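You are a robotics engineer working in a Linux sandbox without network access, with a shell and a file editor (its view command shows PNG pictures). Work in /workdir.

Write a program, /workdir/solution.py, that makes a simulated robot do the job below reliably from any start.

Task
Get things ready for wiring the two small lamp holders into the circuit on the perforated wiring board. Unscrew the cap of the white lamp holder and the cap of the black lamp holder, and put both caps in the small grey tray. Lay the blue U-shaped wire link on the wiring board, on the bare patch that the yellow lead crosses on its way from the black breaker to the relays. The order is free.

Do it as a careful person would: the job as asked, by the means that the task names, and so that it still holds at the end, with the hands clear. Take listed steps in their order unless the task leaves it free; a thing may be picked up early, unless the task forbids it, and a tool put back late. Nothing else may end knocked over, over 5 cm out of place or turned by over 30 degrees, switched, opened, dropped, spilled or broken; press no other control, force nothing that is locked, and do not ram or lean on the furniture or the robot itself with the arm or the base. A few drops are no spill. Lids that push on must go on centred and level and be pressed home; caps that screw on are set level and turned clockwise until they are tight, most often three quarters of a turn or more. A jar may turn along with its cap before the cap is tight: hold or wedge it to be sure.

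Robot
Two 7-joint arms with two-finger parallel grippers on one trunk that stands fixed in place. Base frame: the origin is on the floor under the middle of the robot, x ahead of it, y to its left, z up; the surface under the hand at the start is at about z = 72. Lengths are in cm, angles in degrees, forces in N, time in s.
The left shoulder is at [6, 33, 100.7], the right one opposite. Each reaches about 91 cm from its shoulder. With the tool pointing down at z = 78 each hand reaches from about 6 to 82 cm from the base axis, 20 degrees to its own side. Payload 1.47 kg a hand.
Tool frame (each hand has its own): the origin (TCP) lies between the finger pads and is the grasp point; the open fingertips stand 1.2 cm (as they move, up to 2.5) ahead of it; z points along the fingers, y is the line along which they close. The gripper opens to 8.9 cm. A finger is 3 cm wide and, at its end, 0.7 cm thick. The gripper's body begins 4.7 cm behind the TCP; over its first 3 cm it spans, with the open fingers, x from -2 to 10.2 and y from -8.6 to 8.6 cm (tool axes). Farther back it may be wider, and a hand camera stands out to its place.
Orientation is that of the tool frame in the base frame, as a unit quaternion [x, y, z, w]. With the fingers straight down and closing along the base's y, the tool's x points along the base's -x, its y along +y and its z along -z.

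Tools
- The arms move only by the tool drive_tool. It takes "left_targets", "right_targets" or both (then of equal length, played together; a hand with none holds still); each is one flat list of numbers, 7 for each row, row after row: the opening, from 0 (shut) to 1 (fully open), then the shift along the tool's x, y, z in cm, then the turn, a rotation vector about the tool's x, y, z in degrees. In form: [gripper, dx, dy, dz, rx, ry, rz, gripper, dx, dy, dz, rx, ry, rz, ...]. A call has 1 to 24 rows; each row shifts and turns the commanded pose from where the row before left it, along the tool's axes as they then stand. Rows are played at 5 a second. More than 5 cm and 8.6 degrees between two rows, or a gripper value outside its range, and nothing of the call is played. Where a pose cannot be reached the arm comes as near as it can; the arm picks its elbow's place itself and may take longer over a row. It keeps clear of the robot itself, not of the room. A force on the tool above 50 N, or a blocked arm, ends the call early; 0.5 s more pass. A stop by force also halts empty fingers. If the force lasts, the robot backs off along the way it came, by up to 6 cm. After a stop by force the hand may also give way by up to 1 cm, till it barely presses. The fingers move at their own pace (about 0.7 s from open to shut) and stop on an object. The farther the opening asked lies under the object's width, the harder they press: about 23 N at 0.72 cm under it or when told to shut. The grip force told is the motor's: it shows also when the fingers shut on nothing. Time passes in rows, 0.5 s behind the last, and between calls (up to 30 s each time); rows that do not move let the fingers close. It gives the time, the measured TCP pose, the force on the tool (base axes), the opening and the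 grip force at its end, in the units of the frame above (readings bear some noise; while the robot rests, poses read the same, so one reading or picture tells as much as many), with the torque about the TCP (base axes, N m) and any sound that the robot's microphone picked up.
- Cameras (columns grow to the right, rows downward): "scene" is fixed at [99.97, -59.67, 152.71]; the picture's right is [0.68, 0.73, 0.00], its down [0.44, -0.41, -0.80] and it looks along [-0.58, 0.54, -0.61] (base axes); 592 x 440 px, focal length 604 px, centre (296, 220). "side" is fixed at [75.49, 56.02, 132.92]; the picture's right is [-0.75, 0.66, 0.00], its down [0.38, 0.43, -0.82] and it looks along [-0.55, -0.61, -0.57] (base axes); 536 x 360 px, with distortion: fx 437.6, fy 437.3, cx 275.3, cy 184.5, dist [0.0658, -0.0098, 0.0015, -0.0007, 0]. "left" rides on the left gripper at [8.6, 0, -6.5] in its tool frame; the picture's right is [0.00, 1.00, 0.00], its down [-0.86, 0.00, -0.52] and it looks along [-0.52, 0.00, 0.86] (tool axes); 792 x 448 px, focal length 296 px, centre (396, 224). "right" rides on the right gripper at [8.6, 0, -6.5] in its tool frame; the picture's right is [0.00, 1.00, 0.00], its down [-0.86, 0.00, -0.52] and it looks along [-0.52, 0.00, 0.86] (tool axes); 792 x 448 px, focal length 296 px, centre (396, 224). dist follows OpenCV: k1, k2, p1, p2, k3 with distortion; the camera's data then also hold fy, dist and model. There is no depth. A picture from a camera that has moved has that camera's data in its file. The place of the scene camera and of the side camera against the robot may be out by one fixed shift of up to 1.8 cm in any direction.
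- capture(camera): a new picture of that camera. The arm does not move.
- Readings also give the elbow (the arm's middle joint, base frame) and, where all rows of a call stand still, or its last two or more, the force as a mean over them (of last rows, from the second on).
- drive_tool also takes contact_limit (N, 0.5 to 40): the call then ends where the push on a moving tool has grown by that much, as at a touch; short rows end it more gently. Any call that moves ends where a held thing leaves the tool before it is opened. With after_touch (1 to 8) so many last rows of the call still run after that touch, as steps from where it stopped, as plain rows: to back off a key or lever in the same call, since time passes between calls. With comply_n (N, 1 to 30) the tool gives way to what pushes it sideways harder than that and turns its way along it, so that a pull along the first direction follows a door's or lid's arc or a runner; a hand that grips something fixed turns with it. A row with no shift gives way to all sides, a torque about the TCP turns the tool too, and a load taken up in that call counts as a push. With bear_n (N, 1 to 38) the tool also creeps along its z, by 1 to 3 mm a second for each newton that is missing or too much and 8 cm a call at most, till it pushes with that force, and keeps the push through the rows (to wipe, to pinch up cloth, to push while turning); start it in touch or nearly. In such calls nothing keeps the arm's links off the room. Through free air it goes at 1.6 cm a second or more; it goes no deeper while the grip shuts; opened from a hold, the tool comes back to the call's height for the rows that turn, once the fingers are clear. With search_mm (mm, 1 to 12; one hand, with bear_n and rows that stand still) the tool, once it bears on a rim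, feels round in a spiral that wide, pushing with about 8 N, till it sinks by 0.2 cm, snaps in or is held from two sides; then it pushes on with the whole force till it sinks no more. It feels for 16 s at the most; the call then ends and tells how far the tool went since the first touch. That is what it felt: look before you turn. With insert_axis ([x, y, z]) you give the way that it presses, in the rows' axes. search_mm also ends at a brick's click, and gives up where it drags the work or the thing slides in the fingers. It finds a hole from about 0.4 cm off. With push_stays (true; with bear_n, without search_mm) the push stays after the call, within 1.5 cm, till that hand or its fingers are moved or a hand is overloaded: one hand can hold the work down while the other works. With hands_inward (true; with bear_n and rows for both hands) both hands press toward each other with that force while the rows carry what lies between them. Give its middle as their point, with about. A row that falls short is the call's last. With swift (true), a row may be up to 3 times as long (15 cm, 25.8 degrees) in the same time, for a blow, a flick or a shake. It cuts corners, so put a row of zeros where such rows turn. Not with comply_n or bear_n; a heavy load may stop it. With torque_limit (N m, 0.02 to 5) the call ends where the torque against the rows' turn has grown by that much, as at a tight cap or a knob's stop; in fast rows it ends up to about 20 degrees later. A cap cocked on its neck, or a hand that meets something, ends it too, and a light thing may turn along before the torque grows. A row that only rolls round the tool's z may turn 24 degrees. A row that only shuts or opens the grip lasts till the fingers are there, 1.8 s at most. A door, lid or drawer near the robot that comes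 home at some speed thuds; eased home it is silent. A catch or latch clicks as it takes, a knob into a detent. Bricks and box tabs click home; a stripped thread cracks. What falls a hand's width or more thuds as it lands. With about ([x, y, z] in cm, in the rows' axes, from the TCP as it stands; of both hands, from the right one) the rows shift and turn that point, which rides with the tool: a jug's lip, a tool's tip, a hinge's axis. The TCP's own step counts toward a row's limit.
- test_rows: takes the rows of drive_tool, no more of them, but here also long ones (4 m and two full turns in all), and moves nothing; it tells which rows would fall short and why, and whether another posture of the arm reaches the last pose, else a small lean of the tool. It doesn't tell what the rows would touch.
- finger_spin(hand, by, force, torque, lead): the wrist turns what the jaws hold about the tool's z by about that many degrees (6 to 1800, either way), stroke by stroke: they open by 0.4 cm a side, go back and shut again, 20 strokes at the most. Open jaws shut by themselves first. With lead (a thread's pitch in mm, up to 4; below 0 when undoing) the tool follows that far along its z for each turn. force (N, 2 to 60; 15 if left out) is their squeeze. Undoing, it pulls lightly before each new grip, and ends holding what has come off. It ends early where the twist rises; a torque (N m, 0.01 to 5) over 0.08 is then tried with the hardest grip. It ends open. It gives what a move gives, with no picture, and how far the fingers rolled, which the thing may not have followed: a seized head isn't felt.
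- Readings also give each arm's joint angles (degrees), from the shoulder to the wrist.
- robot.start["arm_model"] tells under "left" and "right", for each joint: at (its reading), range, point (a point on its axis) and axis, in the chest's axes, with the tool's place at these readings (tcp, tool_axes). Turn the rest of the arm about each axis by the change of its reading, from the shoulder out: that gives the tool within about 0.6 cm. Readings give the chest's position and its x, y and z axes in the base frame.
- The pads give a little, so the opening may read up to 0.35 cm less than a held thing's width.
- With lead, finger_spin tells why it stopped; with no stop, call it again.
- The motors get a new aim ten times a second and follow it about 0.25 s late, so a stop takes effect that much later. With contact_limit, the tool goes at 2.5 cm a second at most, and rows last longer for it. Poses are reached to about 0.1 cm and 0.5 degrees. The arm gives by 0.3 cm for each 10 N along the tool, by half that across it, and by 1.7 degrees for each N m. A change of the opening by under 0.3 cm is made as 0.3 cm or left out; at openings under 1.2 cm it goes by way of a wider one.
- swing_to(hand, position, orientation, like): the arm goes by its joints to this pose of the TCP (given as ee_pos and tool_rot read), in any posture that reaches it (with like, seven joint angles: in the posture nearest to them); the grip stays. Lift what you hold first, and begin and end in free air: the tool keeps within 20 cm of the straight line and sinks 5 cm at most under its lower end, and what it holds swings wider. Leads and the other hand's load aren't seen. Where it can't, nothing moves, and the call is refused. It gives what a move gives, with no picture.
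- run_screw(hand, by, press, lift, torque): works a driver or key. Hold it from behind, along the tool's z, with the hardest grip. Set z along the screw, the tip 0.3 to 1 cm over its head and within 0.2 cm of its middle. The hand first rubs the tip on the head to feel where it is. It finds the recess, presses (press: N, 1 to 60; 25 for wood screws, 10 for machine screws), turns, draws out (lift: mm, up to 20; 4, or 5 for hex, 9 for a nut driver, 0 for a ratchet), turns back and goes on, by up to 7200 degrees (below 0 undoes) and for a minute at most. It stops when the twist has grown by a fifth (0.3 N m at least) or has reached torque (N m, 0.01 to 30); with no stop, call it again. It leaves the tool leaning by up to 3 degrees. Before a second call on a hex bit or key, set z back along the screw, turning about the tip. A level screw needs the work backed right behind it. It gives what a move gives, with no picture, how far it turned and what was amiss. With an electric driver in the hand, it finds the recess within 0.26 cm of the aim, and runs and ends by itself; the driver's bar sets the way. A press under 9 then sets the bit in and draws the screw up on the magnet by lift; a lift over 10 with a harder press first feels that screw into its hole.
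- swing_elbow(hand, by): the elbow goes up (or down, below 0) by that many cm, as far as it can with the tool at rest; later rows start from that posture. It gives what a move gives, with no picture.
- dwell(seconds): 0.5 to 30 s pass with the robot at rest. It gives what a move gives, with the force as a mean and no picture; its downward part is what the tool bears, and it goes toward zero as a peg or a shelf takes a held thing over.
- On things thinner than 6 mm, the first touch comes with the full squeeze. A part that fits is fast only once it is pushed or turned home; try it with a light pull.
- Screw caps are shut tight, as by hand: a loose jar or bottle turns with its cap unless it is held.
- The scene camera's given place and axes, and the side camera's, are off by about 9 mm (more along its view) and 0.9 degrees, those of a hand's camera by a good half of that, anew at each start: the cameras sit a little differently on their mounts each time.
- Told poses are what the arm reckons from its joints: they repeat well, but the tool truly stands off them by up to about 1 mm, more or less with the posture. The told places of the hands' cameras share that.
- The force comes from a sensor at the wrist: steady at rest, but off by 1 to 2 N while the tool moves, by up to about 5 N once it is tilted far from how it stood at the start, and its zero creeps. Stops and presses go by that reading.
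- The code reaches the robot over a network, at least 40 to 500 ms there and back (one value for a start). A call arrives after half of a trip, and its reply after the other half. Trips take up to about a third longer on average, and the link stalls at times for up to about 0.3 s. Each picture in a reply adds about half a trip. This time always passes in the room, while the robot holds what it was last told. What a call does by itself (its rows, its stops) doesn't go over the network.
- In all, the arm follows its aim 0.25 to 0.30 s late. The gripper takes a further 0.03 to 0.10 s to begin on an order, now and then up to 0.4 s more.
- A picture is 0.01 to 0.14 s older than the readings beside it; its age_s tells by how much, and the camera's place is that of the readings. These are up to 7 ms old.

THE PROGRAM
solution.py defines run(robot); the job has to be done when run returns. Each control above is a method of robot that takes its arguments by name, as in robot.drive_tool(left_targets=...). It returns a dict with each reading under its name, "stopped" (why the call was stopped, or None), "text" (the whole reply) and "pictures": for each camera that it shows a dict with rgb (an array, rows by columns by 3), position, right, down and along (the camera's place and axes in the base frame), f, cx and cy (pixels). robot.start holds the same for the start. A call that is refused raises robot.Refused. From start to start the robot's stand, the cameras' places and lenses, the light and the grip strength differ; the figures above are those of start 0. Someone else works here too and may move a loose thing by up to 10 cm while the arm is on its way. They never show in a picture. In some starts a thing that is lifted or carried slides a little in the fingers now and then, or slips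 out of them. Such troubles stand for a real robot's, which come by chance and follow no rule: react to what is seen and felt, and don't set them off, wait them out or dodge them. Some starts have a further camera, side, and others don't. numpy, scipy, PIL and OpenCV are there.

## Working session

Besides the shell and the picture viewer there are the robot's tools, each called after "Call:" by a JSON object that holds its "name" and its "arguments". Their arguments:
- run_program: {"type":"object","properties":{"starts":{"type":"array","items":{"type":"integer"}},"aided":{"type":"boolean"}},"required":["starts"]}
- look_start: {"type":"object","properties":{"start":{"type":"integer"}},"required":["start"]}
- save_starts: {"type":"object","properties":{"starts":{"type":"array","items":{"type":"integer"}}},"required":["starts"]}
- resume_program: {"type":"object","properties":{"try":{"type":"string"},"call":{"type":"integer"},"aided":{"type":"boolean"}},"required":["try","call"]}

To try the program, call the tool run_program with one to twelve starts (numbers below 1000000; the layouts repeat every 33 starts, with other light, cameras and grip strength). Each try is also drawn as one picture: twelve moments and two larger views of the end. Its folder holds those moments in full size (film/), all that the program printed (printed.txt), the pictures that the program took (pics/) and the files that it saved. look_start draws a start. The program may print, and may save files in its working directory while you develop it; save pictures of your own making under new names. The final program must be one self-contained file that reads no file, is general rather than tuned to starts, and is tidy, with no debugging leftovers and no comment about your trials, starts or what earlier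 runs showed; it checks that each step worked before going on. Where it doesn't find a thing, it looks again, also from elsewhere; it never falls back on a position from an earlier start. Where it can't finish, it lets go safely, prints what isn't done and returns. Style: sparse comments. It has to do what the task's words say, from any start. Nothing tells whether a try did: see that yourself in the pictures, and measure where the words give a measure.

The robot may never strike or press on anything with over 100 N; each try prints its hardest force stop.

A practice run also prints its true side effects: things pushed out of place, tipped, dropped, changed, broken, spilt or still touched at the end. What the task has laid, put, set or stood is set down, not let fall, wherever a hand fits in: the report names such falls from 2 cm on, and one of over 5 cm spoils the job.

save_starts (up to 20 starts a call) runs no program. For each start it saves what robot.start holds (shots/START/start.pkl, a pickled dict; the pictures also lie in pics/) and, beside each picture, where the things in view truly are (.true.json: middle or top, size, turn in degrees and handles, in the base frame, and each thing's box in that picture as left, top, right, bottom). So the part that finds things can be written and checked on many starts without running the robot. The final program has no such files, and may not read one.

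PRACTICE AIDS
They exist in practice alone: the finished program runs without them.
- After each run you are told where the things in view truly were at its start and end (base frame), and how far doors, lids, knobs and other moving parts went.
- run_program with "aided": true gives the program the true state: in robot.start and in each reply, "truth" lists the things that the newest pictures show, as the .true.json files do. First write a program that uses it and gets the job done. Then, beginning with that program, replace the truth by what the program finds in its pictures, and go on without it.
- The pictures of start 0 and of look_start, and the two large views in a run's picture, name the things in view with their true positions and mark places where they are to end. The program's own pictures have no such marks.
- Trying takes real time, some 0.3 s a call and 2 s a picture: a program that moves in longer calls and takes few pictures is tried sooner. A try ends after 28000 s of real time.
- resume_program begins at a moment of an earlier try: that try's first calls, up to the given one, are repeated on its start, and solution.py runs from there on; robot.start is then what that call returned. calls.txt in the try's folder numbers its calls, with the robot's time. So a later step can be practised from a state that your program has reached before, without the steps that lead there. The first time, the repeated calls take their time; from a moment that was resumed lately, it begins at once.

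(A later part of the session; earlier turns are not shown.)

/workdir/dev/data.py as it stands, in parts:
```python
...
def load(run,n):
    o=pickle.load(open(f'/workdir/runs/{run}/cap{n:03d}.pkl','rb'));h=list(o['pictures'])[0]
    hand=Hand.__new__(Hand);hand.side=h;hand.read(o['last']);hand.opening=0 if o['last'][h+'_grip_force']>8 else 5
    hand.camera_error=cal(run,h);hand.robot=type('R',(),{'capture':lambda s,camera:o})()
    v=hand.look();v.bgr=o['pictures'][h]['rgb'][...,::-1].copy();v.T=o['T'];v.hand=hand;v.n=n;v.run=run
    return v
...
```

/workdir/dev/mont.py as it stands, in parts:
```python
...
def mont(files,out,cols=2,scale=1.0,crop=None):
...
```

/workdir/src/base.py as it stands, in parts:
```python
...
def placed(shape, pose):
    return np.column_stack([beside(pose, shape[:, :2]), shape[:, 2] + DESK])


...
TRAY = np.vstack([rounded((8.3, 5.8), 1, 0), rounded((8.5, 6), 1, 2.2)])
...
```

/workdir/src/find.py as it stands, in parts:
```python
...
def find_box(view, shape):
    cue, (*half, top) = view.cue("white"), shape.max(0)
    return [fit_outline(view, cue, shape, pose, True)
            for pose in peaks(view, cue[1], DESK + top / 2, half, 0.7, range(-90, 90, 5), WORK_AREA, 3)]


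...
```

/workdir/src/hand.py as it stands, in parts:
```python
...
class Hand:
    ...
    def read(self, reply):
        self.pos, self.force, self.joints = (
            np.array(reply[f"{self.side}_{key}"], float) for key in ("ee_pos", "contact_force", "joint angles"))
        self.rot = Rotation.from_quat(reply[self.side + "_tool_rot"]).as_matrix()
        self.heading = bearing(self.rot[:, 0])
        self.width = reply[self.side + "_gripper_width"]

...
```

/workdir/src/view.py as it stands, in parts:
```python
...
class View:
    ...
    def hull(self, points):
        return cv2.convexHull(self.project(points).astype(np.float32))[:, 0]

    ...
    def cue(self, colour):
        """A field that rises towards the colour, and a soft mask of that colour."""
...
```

```bash
cd /workdir && cat src/job.py
```

```text
def unscrew(hand, again):
    """Turns the gripped cap by its boss and bears down meanwhile, so that the holder stays put on the desk."""
    xy = hand.pos[:2]
    hand.grip(5.0)
    for stroke in range(3):
        first = stroke == 0
        hand.to_height(DESK + 8.3)
        hand.set_wrist(-75 if first and again else -108)
        hand.move([*xy, DESK + 8.2 + 0.1 * stroke])
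        zero = hand.force
        hand.grasp(1.0, 2.8)
        hand.press(15, zero)
        if first and again:
            hand.roll(-35, step=10)  # a cap that has settled back has to enter its thread before it can leave it
        if first:
            hand.press(36 if again else 28, zero)
            hand.roll(30, step=5)
        for _ in range(5):
            hand.press(22, zero)
            hand.roll(42, step=10)
        hand.press(1, zero)
        hand.grip(5.0)
    hand.move([*xy, ON_HOLDER_Z], step=1, contact_limit=5)
    hand.grasp(*CAP_WIDTHS)


class Job:
    def __init__(self, robot):
        self.robot = robot
        self.hands = [Hand(robot, side) for side in ("left", "right")]
        self.known = {}  # where each thing was last seen or held; a cap is listed once it has been lifted
        self.tilt, self.turned, self.set_down = {}, set(), set()
        self.failed_grasps = []

    def hand_for(self, *places):
        hand, other = sorted(self.hands, key=lambda h: max(apart(h.shoulder, place) for place in places))
        other.park()
        return hand

    def floor(self, xy):
        for name, half, top in (("board", BOARD_HALF, BOARD_TOP), ("tray", TRAY_HALF, TRAY_FLOOR)):
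            if name in self.known and within(xy, self.known[name], half):
                return DESK + top
        return DESK

    def obstacles(self, but):
        shapes = {"tray": TRAY_WALLS, "board": BOARD_PARTS}
        for colour in COLOURS:
            shapes[f"{colour} holder"] = BODY + [0, 0, 0.6] if f"{colour} cap" in self.known else HOLDER
            shapes[f"{colour} cap"] = CAP * [0.9, 0.9, 1] + [0, 0, 1]
        return np.vstack([placed(shapes[name], pose) for name, pose in self.known.items()
                          if name in shapes and name != but])

    def candidates(self, view, name):
        """Fits for the named thing, and the score that one of them has to reach."""
        if name == "tray":
            return find_box(view, TRAY), 0.8
        if name == "board":
            return find_board(view), 0.7
        if name == "blue link":
            return find_link(view, self.floor), 0.7
        colour = name.split()[0]
        fits = find_holder(view, colour)
        if f"{colour} cap" in self.known:  # a loose cap and its holder look alike, so their places tell them apart
            fits = [fit for fit in fits if apart(fit[1], self.known[name]) < 2.5]
        return [fit for fit in fits if self.floor(fit[1]) == DESK], 0.66

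    def sight(self, view, name):
        fits, least = self.candidates(view, name)
        SIGHT(name, fits, least)
        return self.note(name, fits, least)

    def note(self, name, fits, least):
        score, pose = max(fits, key=lambda fit: fit[0], default=(0, None))
        if score >= least:
            self.known[name] = pose
        return score >= least

    def survey(self, spot, wanted):
        hand = self.hand_for(spot)
        hand.opening = FULL_OPENING
        hand.travel((spot[0] + 2, spot[1]), SURVEY_Z)
        view = hand.look()
        return {name: self.sight(view, name) for name in dict.fromkeys([*STANDING, wanted])}[wanted]

    def search(self, name):
        """Whether the thing was seen from right above. Looks first where it was last."""
        for spot in [self.known[name], *LOOKOUTS] if name in self.known else LOOKOUTS:
            for _ in range(2):
                if not self.survey(spot, name):
                    break
                if apart(self.known[name], spot) < 5:
                    return True
                spot = self.known[name]
        return False

    def find(self, name):
        if not self.search(name):
            raise Setback(f"the {name} is not in sight")

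    def best_grasp(self, hand, name, options):
        """Of (offset, turn, opening, drawback) about the thing, the one with room for the hand."""
        pose, obstacles = self.known[name], self.obstacles(name)
        tip_z = DESK + 4.3 if name.endswith("holder") else self.floor(pose)
        rated = []
        for offset, turn, opening, drawback in options:
            xy, heading = beside(pose, offset), pose[2] + turn
            room = clearance(obstacles, xy, tip_z, heading, opening)
            wrist = abs(hand.wrist_at(xy, heading))
            drawback += sum(apart(xy, at) < 0.8 and abs(wrap(heading - way, 180)) < 10 for at, way in self.failed_grasps)
            rated.append((min(room, 5 * room) - drawback - 0.0005 * wrist - 10 * (wrist > 160), xy, heading, opening))
        return max(rated, key=lambda option: option[0])[1:]

    def hover(self, hand, name, options):
        """Ends just above the thing, once a close look has shown it under the hand."""
        settled = False
        for _ in range(5):
            aim = self.known[name]
            xy, heading, hand.opening = self.best_grasp(hand, name, options)
            hand.travel(xy, self.floor(aim) + 10, heading)
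            if settled:
                return
            if not self.sight(hand.look(), name):
                hand.turn_about()
                if not self.sight(hand.look(), name):
                    break
            settled = apart(aim, self.known[name]) < 1 and abs(wrap(aim[2] - self.known[name][2])) < 15
        raise Setback(f"the {name} is no longer where it was")

    def carry(self, hand, name, xy, heading, **options):
        """Takes the held thing there, rising no more than the things on the way call for."""
        obstacles = self.obstacles(name)
        path = np.linspace([*hand.pos[:2], hand.heading], [*xy, hand.heading + hand.turn_to(xy, heading)], 40)
        hang = 4.2 if name.endswith("cap") else 3.3  # with room for it to slide in the fingers
        z = max(hand.pos[2], DESK + TRAY[:, 2].max() + hang)
        while z < TRAVEL_Z and min(clearance(obstacles, p[:2], z - hang, p[2], hand.width) for p in path) < 0.4:
            z += 0.25
        try:
            hand.to_height(z, step=1)
            hand.move([*xy, z], heading, step=2, **options)
        finally:
            self.known[name] = np.r_[hand.pos[:2], 0]

    def look_round(self, colour, spot):
        """Whether the cap was found loose near the spot, judged from three sides and at last from right above."""
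        cap, reach = f"{colour} cap", 10
        for _ in range(3):
            hand = self.hand_for(spot)
            hand.opening = FULL_OPENING
            hand.travel(spot, DESK + 14)
            views = []
            for angle in -120, 0, 120:
                hand.set_wrist(angle)
                views.append(hand.look())
            score, pose, tilt = find_loose_cap(views, colour, spot, reach, self.known[f"{colour} holder"], self.floor)
            LOOSE(colour, spot, score, pose, tilt)
            if score < 0.55:
                return False
            if apart(pose, spot) < 2:
                self.known[cap], self.tilt[cap] = pose, tilt
                return True
            spot, reach = pose, 2
        return False

    def lies_loose(self, colour):
        cap, holder = f"{colour} cap", f"{colour} holder"
        if cap not in self.known:
            return False
        if self.look_round(colour, self.known[cap]):
            return True
        return not self.survey(self.known[holder], holder) and any(self.look_round(colour, spot) for spot in LOOKOUTS)

    def pick_up(self, hand, xy, heading):
        if clearance(placed(TRAY_WALLS, self.known["tray"]), xy, self.floor(xy), heading, 3.5) < -0.6:
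            raise Setback("the fingers would pinch the tray's wall")
        hand.travel(xy, DESK + 8, heading)
        hand.to_height(self.floor(xy) + 3.0, step=2, contact_limit=5)
        hand.grasp(2.3, 4.2)
        hand.lean = 0

    def stand_up(self, cap):
        """Lays a tipped cap on free desk with its boss towards the robot; one that lies so is turned upright."""
        hand, other = self.hands
        other.park()
        pose, obstacles = self.known[cap], self.obstacles(cap)
        lane = np.linspace((34, self.known["board"][1]), (34, self.known["tray"][1]), 80)
        spot = max(lane, key=lambda xy: clearance(obstacles, xy, DESK - 3.2, 0, 4) - 10 * (self.floor(xy) - DESK))
        xy, heading, hand.opening = self.best_grasp(hand, cap, CAP_GRASPS)
        righting = apart(pose, spot) < 3 and heading == pose[2] and abs(heading - 180) < 30
        hand.lean = -35 * righting
        self.pick_up(hand, xy, heading)
        self.carry(hand, cap, spot, heading - pose[2] + 180)
        if righting:
            hand.lean = 15 if self.tilt[cap] == 180 else 62  # from upside down it takes two goes
            hand.move(hand.pos)
        hand.let_go()

    def take_off_cap(self, colour):
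        cap, holder = f"{colour} cap", f"{colour} holder"
        self.find(holder)
        hand = self.hand_for(self.known[holder], self.known["tray"])
        self.hover(hand, holder, HOLDER_GRASPS)
        first = self.known[holder]
        hand.turn_about()  # opposite looks cancel the camera's error
        if not self.sight(hand.look(), holder) or apart(first, self.known[holder]) > 1.5:
            raise Setback(f"the {holder} is no longer where it was")
        hand.move([*(first + self.known[holder])[:2] / 2, ON_HOLDER_Z], step=2, contact_limit=5)
        hand.grasp(*CAP_WIDTHS)
        again = colour in self.turned
        self.turned.add(colour)
        unscrew(hand, again)
        stand = self.known[holder] = self.known[cap] = np.r_[hand.pos[:2], 0]
        away = bearing(stand - self.known["tray"])
        hand.to_height(ON_HOLDER_Z + 1, step=0.4)
        hand.move([*stand[:2] - 4 * direction(away), ON_HOLDER_Z + 1], away, step=1.5)
        if not body_at(hand.look(), colour, np.r_[stand[:2], away]):
            del self.known[cap]
            hand.move([*stand[:2], ON_HOLDER_Z + 1], step=1.5)
            raise Setback(f"the {holder} came up with its cap")
        return hand

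    def cap_to_tray(self, colour):
        """True if the cap is seen in the tray; otherwise makes one attempt to put it there."""
        cap = f"{colour} cap"
        self.find("tray")
        hand = self.hand_for(self.known["tray"])
        hand.travel(self.known["tray"][:2] - (2, 0), TRAVEL_Z)
        view = hand.look()
        self.sight(view, "tray")
        SIGHT(cap, find_cap_in_tray(view, colour, self.known["tray"]), 0.55, 'in tray') if cap in self.set_down else 0
        if cap in self.set_down and self.note(cap, find_cap_in_tray(view, colour, self.known["tray"]), 0.55):
            return True
        self.set_down.discard(cap)
        others = [pose for name, pose in self.known.items() if name.endswith("cap") and name != cap]
        spot = free_spot(view, self.known["tray"], others)
        if not self.lies_loose(colour):
            hand = self.take_off_cap(colour)
        elif self.tilt[cap]:
            self.stand_up(cap)
            return False
        else:
            hand = self.hand_for(self.known[cap], self.known["tray"])
            xy, heading, hand.opening = self.best_grasp(hand, cap, CAP_GRASPS)
            self.pick_up(hand, xy, heading)
        for _ in range(3):
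            tray = self.known["tray"]
            self.carry(hand, cap, tray[:2] + 2.5 * direction(wrap(tray[2], 180)), wrap(tray[2], 180))
            if not self.sight(hand.look(), "tray"):
                low = hand.pos[2]
                hand.to_height(SURVEY_Z)
                self.sight(hand.look(), "tray")
                hand.to_height(low, contact_limit=5)
            elif apart(tray, self.known["tray"]) < 2:
                break
        else:
            raise Setback("the tray is not under the hand")
        tray = self.known["tray"]
        self.carry(hand, cap, beside(tray, spot), wrap(tray[2], 180))
        if hand.let_go():
            self.set_down.add(cap)
        return False

    def link_to_board(self):
        """True if the link is seen on the bare patch; otherwise makes one attempt to lay it there."""
        name = "blue link"
        self.find("board")
        self.find(name)
        link, board = self.known[name], self.known["board"]
        if within(beside(link, grid((0, 0), (1.6, 0.8), 1.6)), board, PATCH_HALF, PATCH_CENTRE):
            return True
        hand = self.hand_for(link, beside(board, PATCH_CENTRE))
        self.hover(hand, name, LINK_GRASPS)
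        link = self.known[name]
        hand.to_height(self.floor(link) + 3.6, step=2, contact_limit=5)
        hand.lower_to_touch(DESK + 1.5)
        hand.grasp(0.8, 3.8)
        # on the side of the patch that the lead leaves free, entered from the board's edge
        ahead = (link[:2] - hand.pos[:2]) @ direction(hand.heading)
        goal = np.array([4.1 + 0.3 * hand.width, 7.5 - 0.5 * ahead])
        if apart(link, beside(board, goal)) > 12:
            self.carry(hand, name, beside(board, goal + [0, 9.5]), board[2] + 90)
        self.carry(hand, name, beside(board, goal), board[2] + 90, contact_limit=5)
        hand.let_go()
        return False

    def attempt(self, step, *arguments):
        try:
            for hand in self.hands:
                hand.let_go()
            return step(*arguments)
        except (Setback, self.robot.Refused) as trouble:
            print("Setback:", trouble)
            self.failed_grasps += [(hand.pos, hand.heading) for hand in self.hands if hand.pos[2] < DESK + 6]
            return False

    def stand_clear(self):
        for hand in self.hands:
            hand.park()
        return True


def run(robot):
    job = Job(robot)
    steps = {"the blue link on the wiring board": (job.link_to_board,),
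             "the black cap in the tray": (job.cap_to_tray, "black"),
             "the white cap in the tray": (job.cap_to_tray, "white"),
             "the hands clear": (job.stand_clear,)}
    for _ in range(2):  # the second round checks that everything still holds
        undone = [goal for goal, step in steps.items() if not any(job.attempt(*step) for _ in range(10))]
    print("Not done: " + "; ".join(undone) if undone else "Done.")
```

```bash
cd /workdir && ls runs | tail -20 && grep -n -i "tray\|setback" runs/024_start11/log.txt | head -60; cat runs/024_start11/printed.txt | head -30; cat dev/drop.py; cat dev/spy.py
```

```text
019_start5
020_start24
020_start25
020_start26
020_start27
021_start2
021_start4
021_start5
021_start7
021_start8
022_start4
023_start2
023_start4
023_start5
023_start8
024_start10
024_start11
024_start12
024_start5
024_start9
8:SIGHT 6 | tray  | 0.99 0.39 0.8 | [-0.06  0.14] [39.9 13.2  0.8]
16:SIGHT 11 | tray  | 1.0 0.37 0.8 | [ 0.36 -0.23] [ 41.2 -29.8 -91.5]
23:SIGHT 15 | tray  | 1.0 0.35 0.8 | [ 0.37 -0.23] [ 41.2 -30.3 -90.7]
31:SIGHT 20 | tray  | 1.0 0.38 0.8 | [-0.04  0.15] [40.2 13.2 -0. ]
39:SIGHT 24 | tray  | 1.0 0.45 0.8 | [-0.18  0.06] [36.1 13.1 -0.3]
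70:SIGHT 47 | tray  | 1.0 0.35 0.8 | [ 0.36 -0.25] [ 41.2 -30.3 -91.1]
78:SIGHT 52 | tray  | 1.0 0.1 0.8 | [-0.13  0.04] [ 40.3  12.3 -91.3]
104:SIGHT 72 | tray  | 1.0 0.35 0.8 | [ 0.34 -0.29] [ 41.3 -30.4 -90.9]
111:SIGHT 76 | tray  | 1.0 0.38 0.8 | [ 0.39 -0.23] [ 48.3 -23.2 -90.6]
120:SIGHT 81 | tray  | 1.0 0.44 0.8 | [-0.09  0.13] [36.5 13.1 -0.8]
127:SIGHT 85 | tray  | 1.0 0.62 0.8 | [-0.15  0.16] [39.7 13.2 -0.4]
131:SIGHT 89 | tray  | 1.0 0.35 0.8 | [-0.03  0.05] [ 47.8 -22.7 -90.3]
161:SIGHT 113 | tray  | 1.0 0.46 0.8 | [-0.15  0.17] [39.6 13.2  0.8]
168:SIGHT 117 | tray  | 1.0 0.62 0.8 | [-0.13  0.18] [39.7 13.2 -0.2]
172:SIGHT 121 | tray  | 1.0 0.4 0.8 | [-0.06  0.03] [35.5 13.   0.3]
244:SHIFT tray [ 45.27  15.17 -18.13]
247:SIGHT 191 | tray  | 0.71 0.35 0.8 | [-0.04  0.19] [ 40.6  15.8 -91.3]
249:SIGHT 193 | tray  | 0.3 0.4 0.8 | [0.06 0.96] [40.6 13.2  0.3]
253:SIGHT 197 | tray  | 0.72 0.44 0.8 | [-0.04  0.19] [ 40.4  15.7 -89.8]
255:SIGHT 199 | tray  | 0.31 0.38 0.8 | [0.04 1.01] [40.6 13.2  0.2]
259:SIGHT 203 | tray  | 0.71 0.47 0.8 | [-0.03  0.18] [ 40.5  15.7 -89.8]
261:SIGHT 205 | tray  | 0.32 0.38 0.8 | [0.09 0.99] [40.8 13.2  0.1]
270:SIGHT 212 | tray  | 0.95 0.42 0.8 | [-0.08  0.19] [40.3 13.1  0.5]
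277:SIGHT 216 | tray  | 0.99 0.43 0.8 | [-0.19  0.15] [36.4 13.1 -0.6]
284:SIGHT 220 | tray  | 1.0 0.62 0.8 | [-0.12  0.18] [40.3 13.2  0.2]
310:SIGHT 246 | tray  | 0.37 0.46 0.8 | [-0.16  1.03] [39.7 13.2  0.5]
317:SIGHT 250 | tray  | 0.99 0.45 0.8 | [-0.07  0.11] [36.1 13.1 -0.9]
324:SIGHT 254 | tray  | 1.0 0.61 0.8 | [-0.2   0.17] [40.3 13.2  0.2]
342:SIGHT 274 | tray  | 1.0 0.14 0.8 | [-0.12  0.12] [ 40.3  12.6 -87.2]
351:SIGHT 282 | tray  | 1.0 0.46 0.8 | [-0.14  0.13] [36.1 13.1 -1. ]
358:SIGHT 286 | tray  | 1.0 0.61 0.8 | [-0.15  0.16] [40.3 13.2 -0.2]
359:SIGHT 286 | black cap in tray | 0.92 0 0.55 | [0.23 0.26] 
363:SIGHT 290 | tray  | 1.0 0.4 0.8 | [-0.15  0.15] [40.1 13.2  0.6]
370:SIGHT 294 | tray  | 1.0 0.6 0.8 | [-0.2   0.15] [40.3 13.2  0.2]
374:SIGHT 298 | tray  | 1.0 0.34 0.8 | [-0.06  0.22] [ 40.4  10.8 -90.1]
470:SHIFT tray [45.58 11.97 15.99]
473:SIGHT 391 | tray  | 0.68 0.04 0.8 | [-0.08  0.13] [ 48.1 -19.9  -0.5]
475:SIGHT 393 | tray  | 1.0 0.4 0.8 | [0.03 0.07] [42.8 13.1 -0.8]
479:SIGHT 397 | tray  | 1.0 0.15 0.8 | [-0.07  0.11] [ 40.3  12.4 -87.6]
489:SIGHT 406 | tray  | 1.0 0.44 0.8 | [-0.08  0.14] [36.5 13.1 -0.9]
496:SIGHT 410 | tray  | 1.0 0.58 0.8 | [-0.15  0.15] [40.2 13.1 -0.1]
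497:SIGHT 410 | white cap in tray | 1.0 0 0.55 | [-0.23  0.29] 
504:SIGHT 417 | tray  | 1.0 0.36 0.8 | [ 0.39 -0.31] [ 41.2 -30.4 -90.9]
511:SIGHT 421 | tray  | 1.0 0.36 0.8 | [ 0.44 -0.33] [ 48.2 -23.3 -89.8]
520:SIGHT 426 | tray  | 0.99 0.37 0.8 | [-0.07  0.14] [40.9 13.1 -0.5]
527:SIGHT 430 | tray  | 1.0 0.63 0.8 | [-0.16  0.15] [39.9 13.2 -0.3]
528:SIGHT 430 | black cap in tray | 0.93 0 0.55 | [0.2  0.18] 
532:SIGHT 434 | tray  | 1.0 0.44 0.8 | [-0.13  0.14] [36.5 13.1 -1. ]
539:SIGHT 438 | tray  | 1.0 0.61 0.8 | [-0.11  0.15] [40.2 13.2 -0.2]
540:SIGHT 438 | white cap in tray | 1.0 0 0.55 | [-0.27  0.37] 
549:END grey link tray [38.0, 13.0, 73.1] 0.0 0
PLAN {'shift': 1, 'black': 'skip', 'link': [3]}
Setback: harness drop
SKIPPED black
Setback: the black holder came up with its cap
Setback: the tray is not under the hand
Done.


PLANS={(43.27, 16.48, 103.76, 42.13, -19.13, 104.87): {'black': [8, 6], 'white': [8, 8]}, (48.29, 36.44, 102.57, 44.88, -11.33, 101.9): {'black': [0], 'white': [0], 'link': [12]}, (44.36, 13.18, 106.0, 51.94, -23.12, 99.62): {'shift': 1, 'link': [20]}, (42.43, 18.48, 100.6, 43.5, -15.91, 106.41): {'shift': 1, 'black': 'skip', 'link': [3]}, (44.75, 29.17, 99.82, 44.93, -11.16, 101.91): {'black': [5, 4], 'white': [4.5, 10], 'link': [24]}}
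_S=dict(plan=None,gone=0.0,lifted=False)
def _plan():
    if _S['plan'] is None:
        k=np.r_[SPY.start['left_ee_pos'],SPY.start['right_ee_pos']]
        _S['plan']=dict(PLANS[min(PLANS,key=lambda p:np.abs(k-p).sum())]);print('PLAN',_S['plan'])
    return _S['plan']
def _thing(hand):
    names=dict(black='black holder cap',white='white holder cap',link='blue wire link')
    return min(names,key=lambda k:np.linalg.norm(hand.pos-SPY.T[names[k]]['centre']) if names[k] in SPY.T else 99)
_move=Hand.move
def move(self,pos,heading=None,step=4.0,**o):
    if not self.holding: _S['gone']=0.0
    else:
        t=_thing(self);L=_plan().get(t);far=apart(pos,self.pos)
        d=L[0] if isinstance(L,list) and L and SPY.T.get(t+' holder cap',dict(tilt=0))['tilt']<30 and not self.lean else None
        if isinstance(d,(int,float)) and far>0.3:
            if _S['gone']+far>d:
                f=(d-_S['gone'])/far;L.pop(0)
                _move(self,self.pos+(np.array(pos)-self.pos)*f,None if heading is None else self.heading+self.turn_to(np.array(pos),heading)*f,step)
                self.grip(self.width+0.7);self.grip(0);LOG('DROPPED',SPY.n,t,'at',self.pos,'->',SPY.T[dict(black='black holder cap',white='white holder cap',link='blue wire link')[t]])
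                raise Setback('harness drop')
            _S['gone']+=far
    _move(self,pos,heading,step,**o)
Hand.move=move
_u=unscrew
def unscrew(hand,again):
    t=_thing(hand)
    if _plan().get(t)=='skip':
        del _plan()[t];print('SKIPPED',t);return
    _u(hand,again)
_rng=np.random.default_rng(5);_done=set()
def _shift(job,name,key):
    if _plan().get('shift') and key not in _done:
        _done.add(key);job.known[name]=job.known[name]+[*_rng.uniform(6,10)*direction(_rng.uniform(0,360)),_rng.uniform(-20,20)];LOG('SHIFT',name,job.known[name])
_hover=Job.hover
def hover(self,hand,name,options):
    _shift(self,name,name);_hover(self,hand,name,options)
Job.hover=hover
_take=Job.take_off_cap
def take(self,colour):
    h=_take(self,colour);_shift(self,'tray',colour);return h
Job.take_off_cap=take

import pickle
_LOG=open('log.txt','w')
SPY=None
def LOG(*a):
    print(*a,file=_LOG,flush=True)
TRUE={'tray':'grey link tray','board':'free corner of the practice board','blue link':'blue wire link','black holder':'black lamp holder','white holder':'white lamp holder','black cap':'black holder cap','white cap':'white holder cap'}
def SIGHT(name,fits,least,tag=''):
    fits=sorted(fits,key=lambda f:-f[0]);t=SPY.T.get(TRUE[name]);c=None
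    if t:
        c=np.array(t.get('centre',t.get('top')))[:2]
        if name=='board': c=c-turned((2.5,7),t['yaw']+90)
    good=[f for f in fits if c is not None and apart(f[1],c)<1.5];bad=[f for f in fits if c is None or apart(f[1],c)>=1.5]
    LOG('SIGHT',SPY.n,'|',name,tag,'|',round(float(good[0][0]),2) if good else 0,round(float(bad[0][0]),2) if bad else 0,least,'|',np.round(good[0][1][:2]-c,2) if good else '', np.round(bad[0][1],1) if bad else '')
def LOOSE(colour,spot,score,pose,tilt):
    t=SPY.T[colour+' holder cap'];m=f"LOOSE {SPY.n} {colour} spot {np.round(spot[:2],1)} s {score:.2f} pose {np.round(pose,1)} tilt {tilt} | true {t['centre']} t{t['tilt']}"
    LOG(m)
class Spy:
    def __init__(s,robot):
        s._r=robot; s.start=robot.start; s.Refused=robot.Refused; s.T={}; s.n=0; s.last=robot.start; s.shots=[]; s.note(robot.start,'start')
    def note(s,o,name):
        if 'left_ee_pos' in o: s.last=o
        for t in o.get('truth') or []:
            k=t['name']; c=t.get('centre',t.get('top'))
            if k in s.T and c is not None:
                p=s.T[k]; d=np.array(c)-p.get('centre',p.get('top'))
                held=min(np.linalg.norm(np.array(s.last[h+'_ee_pos'])-c)+(0 if s.last[h+'_grip_force']>8 and s.last[h+'_gripper_width']>0.5 else 99) for h in('left','right'))<8
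                if np.linalg.norm(d)>0.7 and not held:
                    m=f"MOVED call {s.n} {k} {p.get('centre',p.get('top'))}->{c} yaw {p.get('yaw')}->{t.get('yaw')} tilt {t.get('tilt')} L {s.last['left_ee_pos']} R {s.last['right_ee_pos']}"
                    LOG(m)
            s.T[k]=t
        if o.get('stopped'): LOG('STOP',s.n,o['stopped'][:90])
        if name=='capture':
            pickle.dump(dict(T=dict(s.T),seen=o.get('truth'),pictures=o['pictures'],last={k:v for k,v in s.last.items() if k not in('pictures','truth','arm_model')}),open(f'cap{s.n:03d}.pkl','wb'))
        return o
    def __getattr__(s,name):
        def call(**k):
            s.n+=1
            o=s.note(getattr(s._r,name)(**k),name)
            if name=='drive_tool':
                h='left' if 'left_targets' in k else 'right'
                LOG('  ',s.n,h,o[h+'_ee_pos'],'hd',round(bearing(Rotation.from_quat(o[h+'_tool_rot']).as_matrix()[:,0])),'w',o[h+'_gripper_width'],'F',o[h+'_contact_force'],'Tz',o[h+'_wrist_torque'][2],'j7',o[h+'_joint angles'][6],*[f"{k[0]}{k.split()[-1][0]} {s.T[k]['centre']} y{s.T[k]['yaw']} t{s.T[k].get('tilt')}" for k in('black lamp holder','black holder cap','white lamp holder','white holder cap') if k in s.T and apart(s.T[k]['centre'],o[h+'_ee_pos'])<3 and o[h+'_ee_pos'][2]<83])
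            return o
        return call
_run=run
def run(robot):
    global SPY
    np.set_printoptions(precision=2,suppress=True,linewidth=200)
    SPY=Spy(robot)
    _run(SPY)
    for k in('black lamp holder','white lamp holder','black holder cap','white holder cap','blue wire link','grey link tray','free corner of the practice board'):
        t=SPY.T.get(k)
        if t: LOG('END',k,t.get('centre',t.get('top')),t.get('yaw'),t.get('tilt'))
_unscrew=unscrew
def unscrew(hand,again):
    for k in('black lamp holder','white lamp holder'):
        if k in SPY.T and apart(SPY.T[k]['centre'],hand.pos)<2: LOG('AXIS',k,hand.side,hand.pos[:2]-SPY.T[k]['centre'][:2])
    _unscrew(hand,again)
```

```bash
cd /workdir && sed -n 236,330p runs/024_start11/log.txt | cut -c1-220; cat dev/lib.py dev/mont.py; ls runs/024_start11 | head -80
```

```text
   181 left [44.63, 0.49, 80.21] hd 63 w 1.41 F [0.8, -1.2, 4.4] Tz 0.01 j7 101.2 bh [44.6, 0.4, 73.7] y-22.0 t0 bc [44.6, 0.4, 77.1] y-84.0 t0
   182 left [44.63, 0.51, 80.22] hd 63 w 1.41 F [0.5, -1.6, 2.6] Tz -0.01 j7 101.2 bh [44.6, 0.4, 73.7] y-22.0 t0 bc [44.6, 0.5, 77.1] y-84.0 t0
   183 left [44.67, 0.56, 80.12] hd 63 w 4.96 F [0.2, -0.5, 0.3] Tz 0.0 j7 101.5 bh [44.6, 0.5, 73.7] y-22.0 t0 bc [44.6, 0.5, 77.1] y-83.0 t0
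   184 left [44.77, 0.15, 78.61] hd 63 w 4.96 F [0.2, -0.6, 0.6] Tz 0.0 j7 101.3 bh [44.6, 0.5, 73.7] y-22.0 t0 bc [44.6, 0.5, 77.1] y-83.0 t0
   185 left [44.77, 0.17, 78.64] hd 63 w 3.36 F [0.3, -0.5, 0.5] Tz 0.01 j7 101.3 bh [44.9, 0.4, 73.7] y-22.0 t0 bc [44.9, 0.3, 77.2] y-82.0 t1
   186 left [44.77, 0.15, 79.69] hd 63 w 3.36 F [0.3, -0.7, 0.0] Tz -0.01 j7 101.7 bh [44.9, 0.4, 73.7] y-22.0 t0 bc [44.9, 0.3, 78.2] y-82.0 t1
   187 left [42.88, 3.74, 79.65] hd -62 w 3.36 F [0.4, -0.5, 0.1] Tz 0.0 j7 -18.3 bc [43.0, 3.5, 78.2] y153.0 t1
BODY black 0.98302799901921
SHIFT tray [ 45.27  15.17 -18.13]
   189 left [42.87, 3.75, 79.64] hd -62 w 3.36 F [0.2, -0.6, 0.3] Tz 0.0 j7 -17.7 bc [43.0, 3.6, 78.2] y153.0 t1
   190 left [47.66, 14.38, 79.62] hd -18 w 3.36 F [0.1, -0.8, 0.2] Tz 0.0 j7 7.5 bc [47.9, 14.3, 78.1] y-163.0 t1
SIGHT 191 | tray  | 0.71 0.35 0.8 | [-0.04  0.19] [ 40.6  15.8 -91.3]
   192 left [47.66, 14.39, 99.97] hd -18 w 3.36 F [0.7, -0.3, 0.0] Tz 0.0 j7 5.1
SIGHT 193 | tray  | 0.3 0.4 0.8 | [0.06 0.96] [40.6 13.2  0.3]
   194 left [47.69, 14.46, 79.67] hd -18 w 3.36 F [0.4, -0.7, 0.6] Tz 0.01 j7 8.1 bc [47.9, 14.4, 78.2] y-163.0 t1
   195 left [47.67, 14.44, 79.69] hd -18 w 3.36 F [0.1, -0.5, 0.4] Tz 0.0 j7 7.4 bc [47.9, 14.4, 78.2] y-163.0 t1
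   196 left [47.67, 14.45, 79.68] hd -18 w 3.36 F [0.2, -0.5, 0.4] Tz 0.0 j7 7.9 bc [47.9, 14.4, 78.2] y-162.0 t1
SIGHT 197 | tray  | 0.72 0.44 0.8 | [-0.04  0.19] [ 40.4  15.7 -89.8]
   198 left [47.73, 14.32, 100.01] hd -18 w 3.36 F [0.9, -0.4, -0.1] Tz 0.0 j7 6.1
SIGHT 199 | tray  | 0.31 0.38 0.8 | [0.04 1.01] [40.6 13.2  0.2]
   200 left [47.7, 14.27, 79.62] hd -18 w 3.36 F [0.4, -0.5, 0.1] Tz 0.01 j7 8.3 bc [47.9, 14.2, 78.1] y-162.0 t1
   201 left [47.72, 14.26, 79.65] hd -18 w 3.36 F [0.4, -0.6, 0.1] Tz 0.01 j7 8.3 bc [47.9, 14.2, 78.2] y-162.0 t1
   202 left [47.63, 14.46, 79.63] hd -18 w 3.36 F [-0.1, -0.8, 0.4] Tz 0.0 j7 8.6 bc [47.8, 14.4, 78.2] y-163.0 t2
SIGHT 203 | tray  | 0.71 0.47 0.8 | [-0.03  0.18] [ 40.5  15.7 -89.8]
   204 left [47.61, 14.5, 99.93] hd -18 w 3.36 F [0.3, -0.4, -0.5] Tz 0.0 j7 5.4
SIGHT 205 | tray  | 0.32 0.38 0.8 | [0.09 0.99] [40.8 13.2  0.1]
   206 left [47.65, 14.41, 79.67] hd -18 w 3.36 F [0.0, -0.5, 0.3] Tz 0.0 j7 8.1 bc [47.8, 14.4, 78.2] y-163.0 t1
STOP 207 stopped in row 15 (left hand): the force on the tool changed by as much as was asked; the 
   207 left [47.69, 14.41, 77.05] hd -18 w 3.36 F [0.1, -0.7, 0.3] Tz 0.0 j7 8.8 bc [47.9, 14.3, 75.6] y-163.0 t1
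MOVED call 208 black holder cap [47.9, 14.3, 75.6]->[48.4, 14.4, 74.1] yaw -163.0->-150.0 tilt 48 L [47.69, 14.4, 77.05] R [30.03, -38.0, 103.01]
   208 left [47.69, 14.4, 77.05] hd -18 w 4.35 F [0.0, -0.5, 0.1] Tz 0.0 j7 8.8 bc [48.4, 14.4, 74.1] y-150.0 t48
   209 left [47.61, 14.49, 87.97] hd -18 w 4.35 F [0.1, -0.4, -0.5] Tz 0.0 j7 6.4
   210 right [29.96, -38.0, 102.88] hd 0 w 8.9 F [0.2, -0.1, -0.5] Tz 0.01 j7 -18.8
   211 left [47.33, 15.12, 100.06] hd 0 w 8.9 F [0.3, -0.3, 0.3] Tz -0.01 j7 22.6
SIGHT 212 | tray  | 0.95 0.42 0.8 | [-0.08  0.19] [40.3 13.1  0.5]
SIGHT 212 | board  | 0.53 0 0.7 | [-0.07  0.57] 
SIGHT 212 | black holder  | 0.62 0 0.66 | [0.39 1.12] 
SIGHT 212 | white holder  | 1.0 0.15 0.66 | [0.05 0.06] [54.  49.4  0. ]
   213 right [29.96, -38.0, 102.98] hd 0 w 8.9 F [-0.2, -0.1, -0.4] Tz 0.0 j7 -18.7
   214 left [39.93, 13.16, 100.07] hd 0 w 8.9 F [0.2, -0.6, 0.9] Tz 0.0 j7 27.7
   215 left [39.97, 13.17, 99.89] hd 0 w 8.9 F [0.4, -0.6, 0.3] Tz 0.0 j7 26.9
SIGHT 216 | tray  | 0.99 0.43 0.8 | [-0.19  0.15] [36.4 13.1 -0.6]
SIGHT 216 | board  | 0.41 0 0.7 | [-0.22  0.48] 
SIGHT 216 | black holder  | 0.6 0 0.66 | [-0.09  1.01] 
SIGHT 216 | white holder  | 1.0 0.18 0.66 | [-0.09 -0.02] [ 43.1 -13.1   0. ]
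   217 right [30.01, -38.03, 103.06] hd 0 w 8.9 F [-0.2, -0.7, -0.3] Tz 0.0 j7 -18.3
   218 left [35.8, 13.16, 87.99] hd 0 w 8.9 F [-0.1, -0.7, 0.3] Tz -0.01 j7 30.1
   219 left [35.76, 13.14, 88.03] hd 0 w 8.9 F [0.2, -0.7, 0.5] Tz 0.0 j7 30.1
SIGHT 220 | tray  | 1.0 0.62 0.8 | [-0.12  0.18] [40.3 13.2  0.2]
   221 right [30.02, -37.99, 102.98] hd 0 w 8.9 F [0.0, -0.3, -0.4] Tz 0.01 j7 -18.8
   222 left [47.64, 14.43, 88.06] hd 0 w 8.9 F [0.1, -0.8, 0.3] Tz 0.0 j7 24.6
   223 left [47.72, 14.61, 86.0] hd 0 w 8.9 F [0.1, -0.4, 0.3] Tz -0.01 j7 24.8
   224 left [47.75, 14.56, 86.02] hd -145 w 8.9 F [0.3, -0.3, 0.3] Tz 0.0 j7 -119.1
   226 left [47.65, 14.5, 86.02] hd -26 w 8.9 F [0.2, -0.2, 0.3] Tz -0.01 j7 -0.2
   228 left [47.72, 14.58, 86.01] hd 95 w 8.9 F [0.2, -0.7, 0.2] Tz -0.01 j7 118.9
LOOSE 229 black spot [47.6 14.5] s 0.75 pose [ 47.8  14.5 180. ] tilt 138 | true [48.4, 14.4, 74.1] t48
   230 right [30.02, -38.0, 103.0] hd 0 w 8.9 F [0.2, -0.2, -0.3] Tz 0.01 j7 -18.5
   231 left [47.67, 14.59, 88.04] hd 94 w 6.02 F [0.2, -0.7, 0.3] Tz -0.01 j7 119.4
   232 left [48.45, 14.47, 88.02] hd -84 w 6.02 F [-0.1, -0.7, 0.5] Tz 0.0 j7 -59.4
   233 left [48.85, 14.5, 88.03] hd 180 w 6.02 F [0.1, -0.9, 0.2] Tz 0.0 j7 -155.4
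   234 left [48.7, 14.44, 79.94] hd 180 w 6.02 F [0.1, -0.5, 0.1] Tz 0.01 j7 -151.8 bc [48.4, 14.4, 74.1] y-150.0 t48
   235 left [48.69, 14.46, 75.01] hd -180 w 6.02 F [0.1, -0.5, 0.2] Tz 0.0 j7 -148.5 bc [48.4, 14.4, 74.1] y-150.0 t48
   236 left [48.7, 14.47, 75.03] hd -180 w 3.52 F [0.0, -0.7, 0.3] Tz -0.01 j7 -148.2 bc [48.5, 14.5, 74.1] y-152.0 t47
   237 left [48.66, 14.45, 80.12] hd -180 w 3.52 F [0.0, -0.6, 0.4] Tz -0.01 j7 -151.3 bc [48.4, 14.5, 79.2] y-153.0 t47
   238 left [33.98, -8.64, 80.24] hd -180 w 3.52 F [0.0, -0.2, 0.7] Tz 0.0 j7 -114.6 bc [33.8, -8.6, 79.3] y-152.0 t47
   239 left [34.02, -8.62, 75.58] hd -180 w 3.52 F [0.0, -0.5, 0.6] Tz 0.01 j7 -111.9 bc [33.8, -8.6, 74.7] y-152.0 t47
STOP 240 stopped in row 5 (left hand): the force on the tool changed by as much as was asked; the c
   240 left [34.04, -8.61, 75.03] hd -180 w 3.52 F [-0.1, -0.6, 0.8] Tz 0.01 j7 -111.6 bc [33.8, -8.6, 74.1] y-152.0 t47
MOVED call 241 black holder cap [33.8, -8.6, 74.1]->[32.7, -8.6, 73.3] yaw -152.0->-160.0 tilt 0 L [34.04, -8.61, 75.03] R [30.02, -38.0, 102.99]
   241 left [34.04, -8.61, 75.03] hd -180 w 4.54 F [0.0, -0.7, 0.5] Tz 0.01 j7 -111.6 bc [32.7, -8.6, 73.3] y-160.0 t0
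   242 left [34.05, -8.6, 88.0] hd -180 w 4.54 F [0.2, -0.5, 0.3] Tz 0.0 j7 -118.4
   243 right [30.03, -38.0, 102.98] hd 0 w 8.9 F [0.0, -0.4, -0.5] Tz 0.0 j7 -18.3
   244 left [39.95, 13.12, 100.01] hd 0 w 8.9 F [-0.1, -0.6, 0.6] Tz 0.0 j7 26.0
   245 left [39.9, 13.18, 100.03] hd 0 w 8.9 F [0.0, -0.4, 0.2] Tz 0.0 j7 25.6
SIGHT 246 | tray  | 0.37 0.46 0.8 | [-0.16  1.03] [39.7 13.2  0.5]
SIGHT 246 | board  | 0.39 0 0.7 | [-0.24  0.51] 
SIGHT 246 | black holder  | 0.58 0 0.66 | [-0.06  1.03] 
SIGHT 246 | white holder  | 1.0 0.15 0.66 | [-0.09 -0.  ] [ 43.1 -13.2   0. ]
   247 right [30.02, -38.0, 103.0] hd 0 w 8.9 F [-0.1, -0.2, -0.2] Tz 0.0 j7 -18.9
   248 left [44.01, 12.04, 99.9] hd 0 w 8.9 F [-0.2, -0.7, 0.2] Tz -0.01 j7 26.7
   249 left [44.01, 11.94, 99.99] hd 0 w 8.9 F [-0.2, -0.6, 0.4] Tz -0.02 j7 27.1
SIGHT 250 | tray  | 0.99 0.45 0.8 | [-0.07  0.11] [36.1 13.1 -0.9]
SIGHT 250 | board  | 0.68 0 0.7 | [-0.19  0.49] 
SIGHT 250 | black holder  | 0.61 0 0.66 | [0.16 0.85] 
SIGHT 250 | white holder  | 1.0 0.11 0.66 | [-0.04 -0.02] [54.3 36.7  0. ]
   251 right [29.99, -37.99, 103.0] hd 0 w 8.9 F [0.1, -0.1, -0.2] Tz 0.0 j7 -18.3
   252 left [35.8, 13.22, 87.99] hd 0 w 8.9 F [-0.3, -0.8, 0.1] Tz 0.0 j7 28.5
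   253 left [36.0, 13.04, 88.03] hd 0 w 8.9 F [-0.1, -0.2, 0.5] Tz 0.0 j7 28.7
SIGHT 254 | tray  | 1.0 0.61 0.8 | [-0.2   0.17] [40.3 13.2  0.2]
   255 left [30.14, 38.13, 102.91] hd 0 w 8.9 F [0.1, -0.7, 0.7] Tz 0.0 j7 -4.0
   256 left [30.06, 37.9, 103.07] hd 0 w 8.9 F [0.3, -0.6, 0.3] Tz -0.02 j7 -3.3
   257 right [33.83, -8.61, 88.0] hd 0 w 8.9 F [0.0, -0.2, -0.2] Tz 0.0 j7 22.7
   258 right [33.94, -8.68, 85.99] hd 0 w 8.9 F [-0.2, -0.2, -0.4] Tz 0.01 j7 23.1
   259 right [34.0, -8.67, 85.97] hd -97 w 8.9 F [0.0, -0.3, -0.1] Tz 0.0 j7 105.8
   261 right [33.96, -8.7, 86.0] hd 9 w 8.9 F [-0.2, -0.2, -0.3] Tz 0.0 j7 15.8
exec(open('/workdir/dev/data.py').read())
def crop(v,c,half=3.6,size=300):
    p=v.project(np.array(c,float));r=half*v.focal/np.linalg.norm(v.pos-c)
    M=np.array([[size/(2*r),0,size/2-p[0]*size/(2*r)],[0,size/(2*r),size/2-p[1]*size/(2*r)]])
    return cv2.warpAffine(v.bgr,M,(size,size),flags=cv2.INTER_CUBIC)
def triples(pats):
    for pat in pats:
        for d in sorted(glob.glob(f'/workdir/runs/{pat}')):
            run=os.path.basename(d);C=caps(run)
            for l in open(d+'/log.txt'):
                if l.startswith('LOOSE'):
                    n=int(l.split()[1]);col=l.split()[2];yield run,col,[c for c in C if c<=n][-3:]
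def floor_fn(v):
    t=v.T['grey link tray'];p=np.r_[t['centre'][:2],t['yaw']]
    return lambda xy: DESK+TRAY_FLOOR*within(np.array(xy),p,TRAY_HALF)
import cv2,numpy as np,sys
def mont(files,out,cols=2,scale=1.0,crop=None):
    ims=[]
    for f in files:
        im=cv2.imread(f) if isinstance(f,str) else f
        if crop: im=im[crop[1]:crop[3],crop[0]:crop[2]]
        im=cv2.resize(im,None,fx=scale,fy=scale,interpolation=cv2.INTER_CUBIC if scale>1 else cv2.INTER_AREA)
        ims.append(im)
    h=max(i.shape[0] for i in ims);w=max(i.shape[1] for i in ims)
    rows=(len(ims)+cols-1)//cols
    M=np.zeros((rows*h,cols*w,3),np.uint8)
    for k,i in enumerate(ims):
        r,c=divmod(k,cols);M[r*h:r*h+i.shape[0],c*w:c*w+i.shape[1]]=i
    cv2.imwrite(out,M)
if __name__=='__main__':
    out=sys.argv[1];cols=int(sys.argv[2]);scale=float(sys.argv[3])
    mont(sys.argv[4:],out,cols,scale)
calls.txt
cap006.pkl
cap011.pkl
cap015.pkl
cap020.pkl
cap024.pkl
cap029.pkl
cap033.pkl
cap047.pkl
cap052.pkl
cap057.pkl
cap072.pkl
cap076.pkl
cap081.pkl
cap085.pkl
cap089.pkl
cap093.pkl
cap097.pkl
cap100.pkl
cap105.pkl
cap113.pkl
cap117.pkl
cap121.pkl
cap125.pkl
cap128.pkl
cap188.pkl
cap191.pkl
cap193.pkl
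cap197.pkl
cap199.pkl
cap203.pkl
cap205.pkl
cap212.pkl
cap216.pkl
cap220.pkl
cap225.pkl
cap227.pkl
cap229.pkl
cap246.pkl
cap250.pkl
cap254.pkl
cap260.pkl
cap262.pkl
cap264.pkl
cap274.pkl
cap282.pkl
cap286.pkl
cap290.pkl
cap294.pkl
cap298.pkl
cap302.pkl
cap306.pkl
cap309.pkl
cap388.pkl
cap391.pkl
cap393.pkl
cap397.pkl
cap406.pkl
cap410.pkl
cap417.pkl
cap421.pkl
cap426.pkl
cap430.pkl
cap434.pkl
cap438.pkl
film
film.png
log.txt
pics
printed.txt
solution.py
```

```bash
cd /workdir && cat dev/data.py; cat > /tmp/v1.py <<'E'
exec(open('/workdir/dev/lib.py').read())
import sys
sys.path.insert(0,'/workdir/dev')
from mont import mont
ims=[]
for n in (216,246,191,193):
    v=load('024_start11',n) if 'load' in globals() else None
E
grep -n "^def " dev/data.py
```

```text
import sys,pickle,glob,os,time,json,warnings
warnings.simplefilter('ignore')
sys.path.insert(0,'/workdir/dev');from mont import mont
def LOG(*a): pass
def LOOSE(*a): pass
def SIGHT(*a): pass
for f in ('base','view','find','hand','job'): exec(open(f'/workdir/src/{f}.py').read())
np.set_printoptions(precision=2,suppress=True,linewidth=200)
_cal={}
def cal(run,h):
    if (run,h) not in _cal:
        s=int(run.split('start')[1]);f=f'/workdir/shots/{s}/start.pkl'
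        if os.path.exists(f):
            d=pickle.load(open(f,'rb'))
            _cal[run,h]=calibrate(d['pictures'][h],np.array(d[h+'_ee_pos']),Rotation.from_quat(d[h+'_tool_rot']).as_matrix(),d[h+'_gripper_width'])
        else:
            L=[l for l in open(f'/workdir/runs/{run}/log.txt') if l.startswith('calibration')][h=='right']
            _cal[run,h]=np.array(L.split('[')[1].strip(' ]\n').split(),float).reshape(2,3)@downward(180)
    return _cal[run,h]
def load(run,n):
    o=pickle.load(open(f'/workdir/runs/{run}/cap{n:03d}.pkl','rb'));h=list(o['pictures'])[0]
    hand=Hand.__new__(Hand);hand.side=h;hand.read(o['last']);hand.opening=0 if o['last'][h+'_grip_force']>8 else 5
    hand.camera_error=cal(run,h);hand.robot=type('R',(),{'capture':lambda s,camera:o})()
    v=hand.look();v.bgr=o['pictures'][h]['rgb'][...,::-1].copy();v.T=o['T'];v.hand=hand;v.n=n;v.run=run
    return v
def sights(run,key):
    return [int(l.split()[1]) for l in open(f'/workdir/runs/{run}/log.txt') if l.startswith('SIGHT') and key in l]
def caps(run): return sorted(int(os.path.basename(f)[3:-4]) for f in glob.glob(f'/workdir/runs/{run}/cap*.pkl'))
def rect(v,z,x0,x1,y0,y1,S):
    X,Y=np.meshgrid(np.arange(x0*S,x1*S)/S,np.arange(y0*S,y1*S)/S,indexing='ij')
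    m=v.project(np.stack([X,Y,X*0+z],-1)).astype(np.float32)
    return cv2.remap(v.bgr,m[...,0],m[...,1],cv2.INTER_CUBIC)
4:def LOG(*a): pass
5:def LOOSE(*a): pass
6:def SIGHT(*a): pass
10:def cal(run,h):
20:def load(run,n):
26:def sights(run,key):
28:def caps(run): return sorted(int(os.path.basename(f)[3:-4]) for f in glob.glob(f'/workdir/runs/{run}/cap*.pkl'))
29:def rect(v,z,x0,x1,y0,y1,S):
```

```bash
cd /workdir && cat > /tmp/v1.py <<'E'
exec(open('/workdir/dev/lib.py').read())
ims=[]
for n in (216,246,191,193):
    v=load('024_start11',n)
    fits=find_box(v,TRAY);print(n,[(round(s,2),p) for s,p in fits])
    im=v.bgr.copy()
    for s,p in fits:
        cv2.polylines(im,[np.int32(v.hull(placed(TRAY,p)))],True,(0,0,255),1)
    m=np.nan_to_num(v.cue('white')[1])
    ims+=[im,cv2.cvtColor(np.uint8(m*255),cv2.COLOR_GRAY2BGR)]
mont(ims,'viz/t1.png',2,0.9)
E
python3 /tmp/v1.py
```

```text
216 [(np.float64(0.99), array([37.81, 13.15,  0.16])), (np.float64(0.43), array([36.45, 13.12, -0.62])), (np.float64(0.49), array([39.46, 13.09,  0.09]))]
246 [(np.float64(0.37), array([37.84, 14.03, -0.48])), (np.float64(0.44), array([36.32, 13.14, -0.83])), (np.float64(0.46), array([39.74, 13.22,  0.46]))]
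191 [(np.float64(0.71), array([37.96, 13.19,  0.33])), (np.float64(0.35), array([ 40.57,  15.79, -91.27])), (np.float64(0.3), array([35.73, 13.14,  1.08]))]
193 [(np.float64(0.3), array([38.06, 13.96, -0.06])), (np.float64(0.4), array([40.57, 13.21,  0.3 ])), (np.float64(0.33), array([43.08, 13.18,  0.92]))]
```

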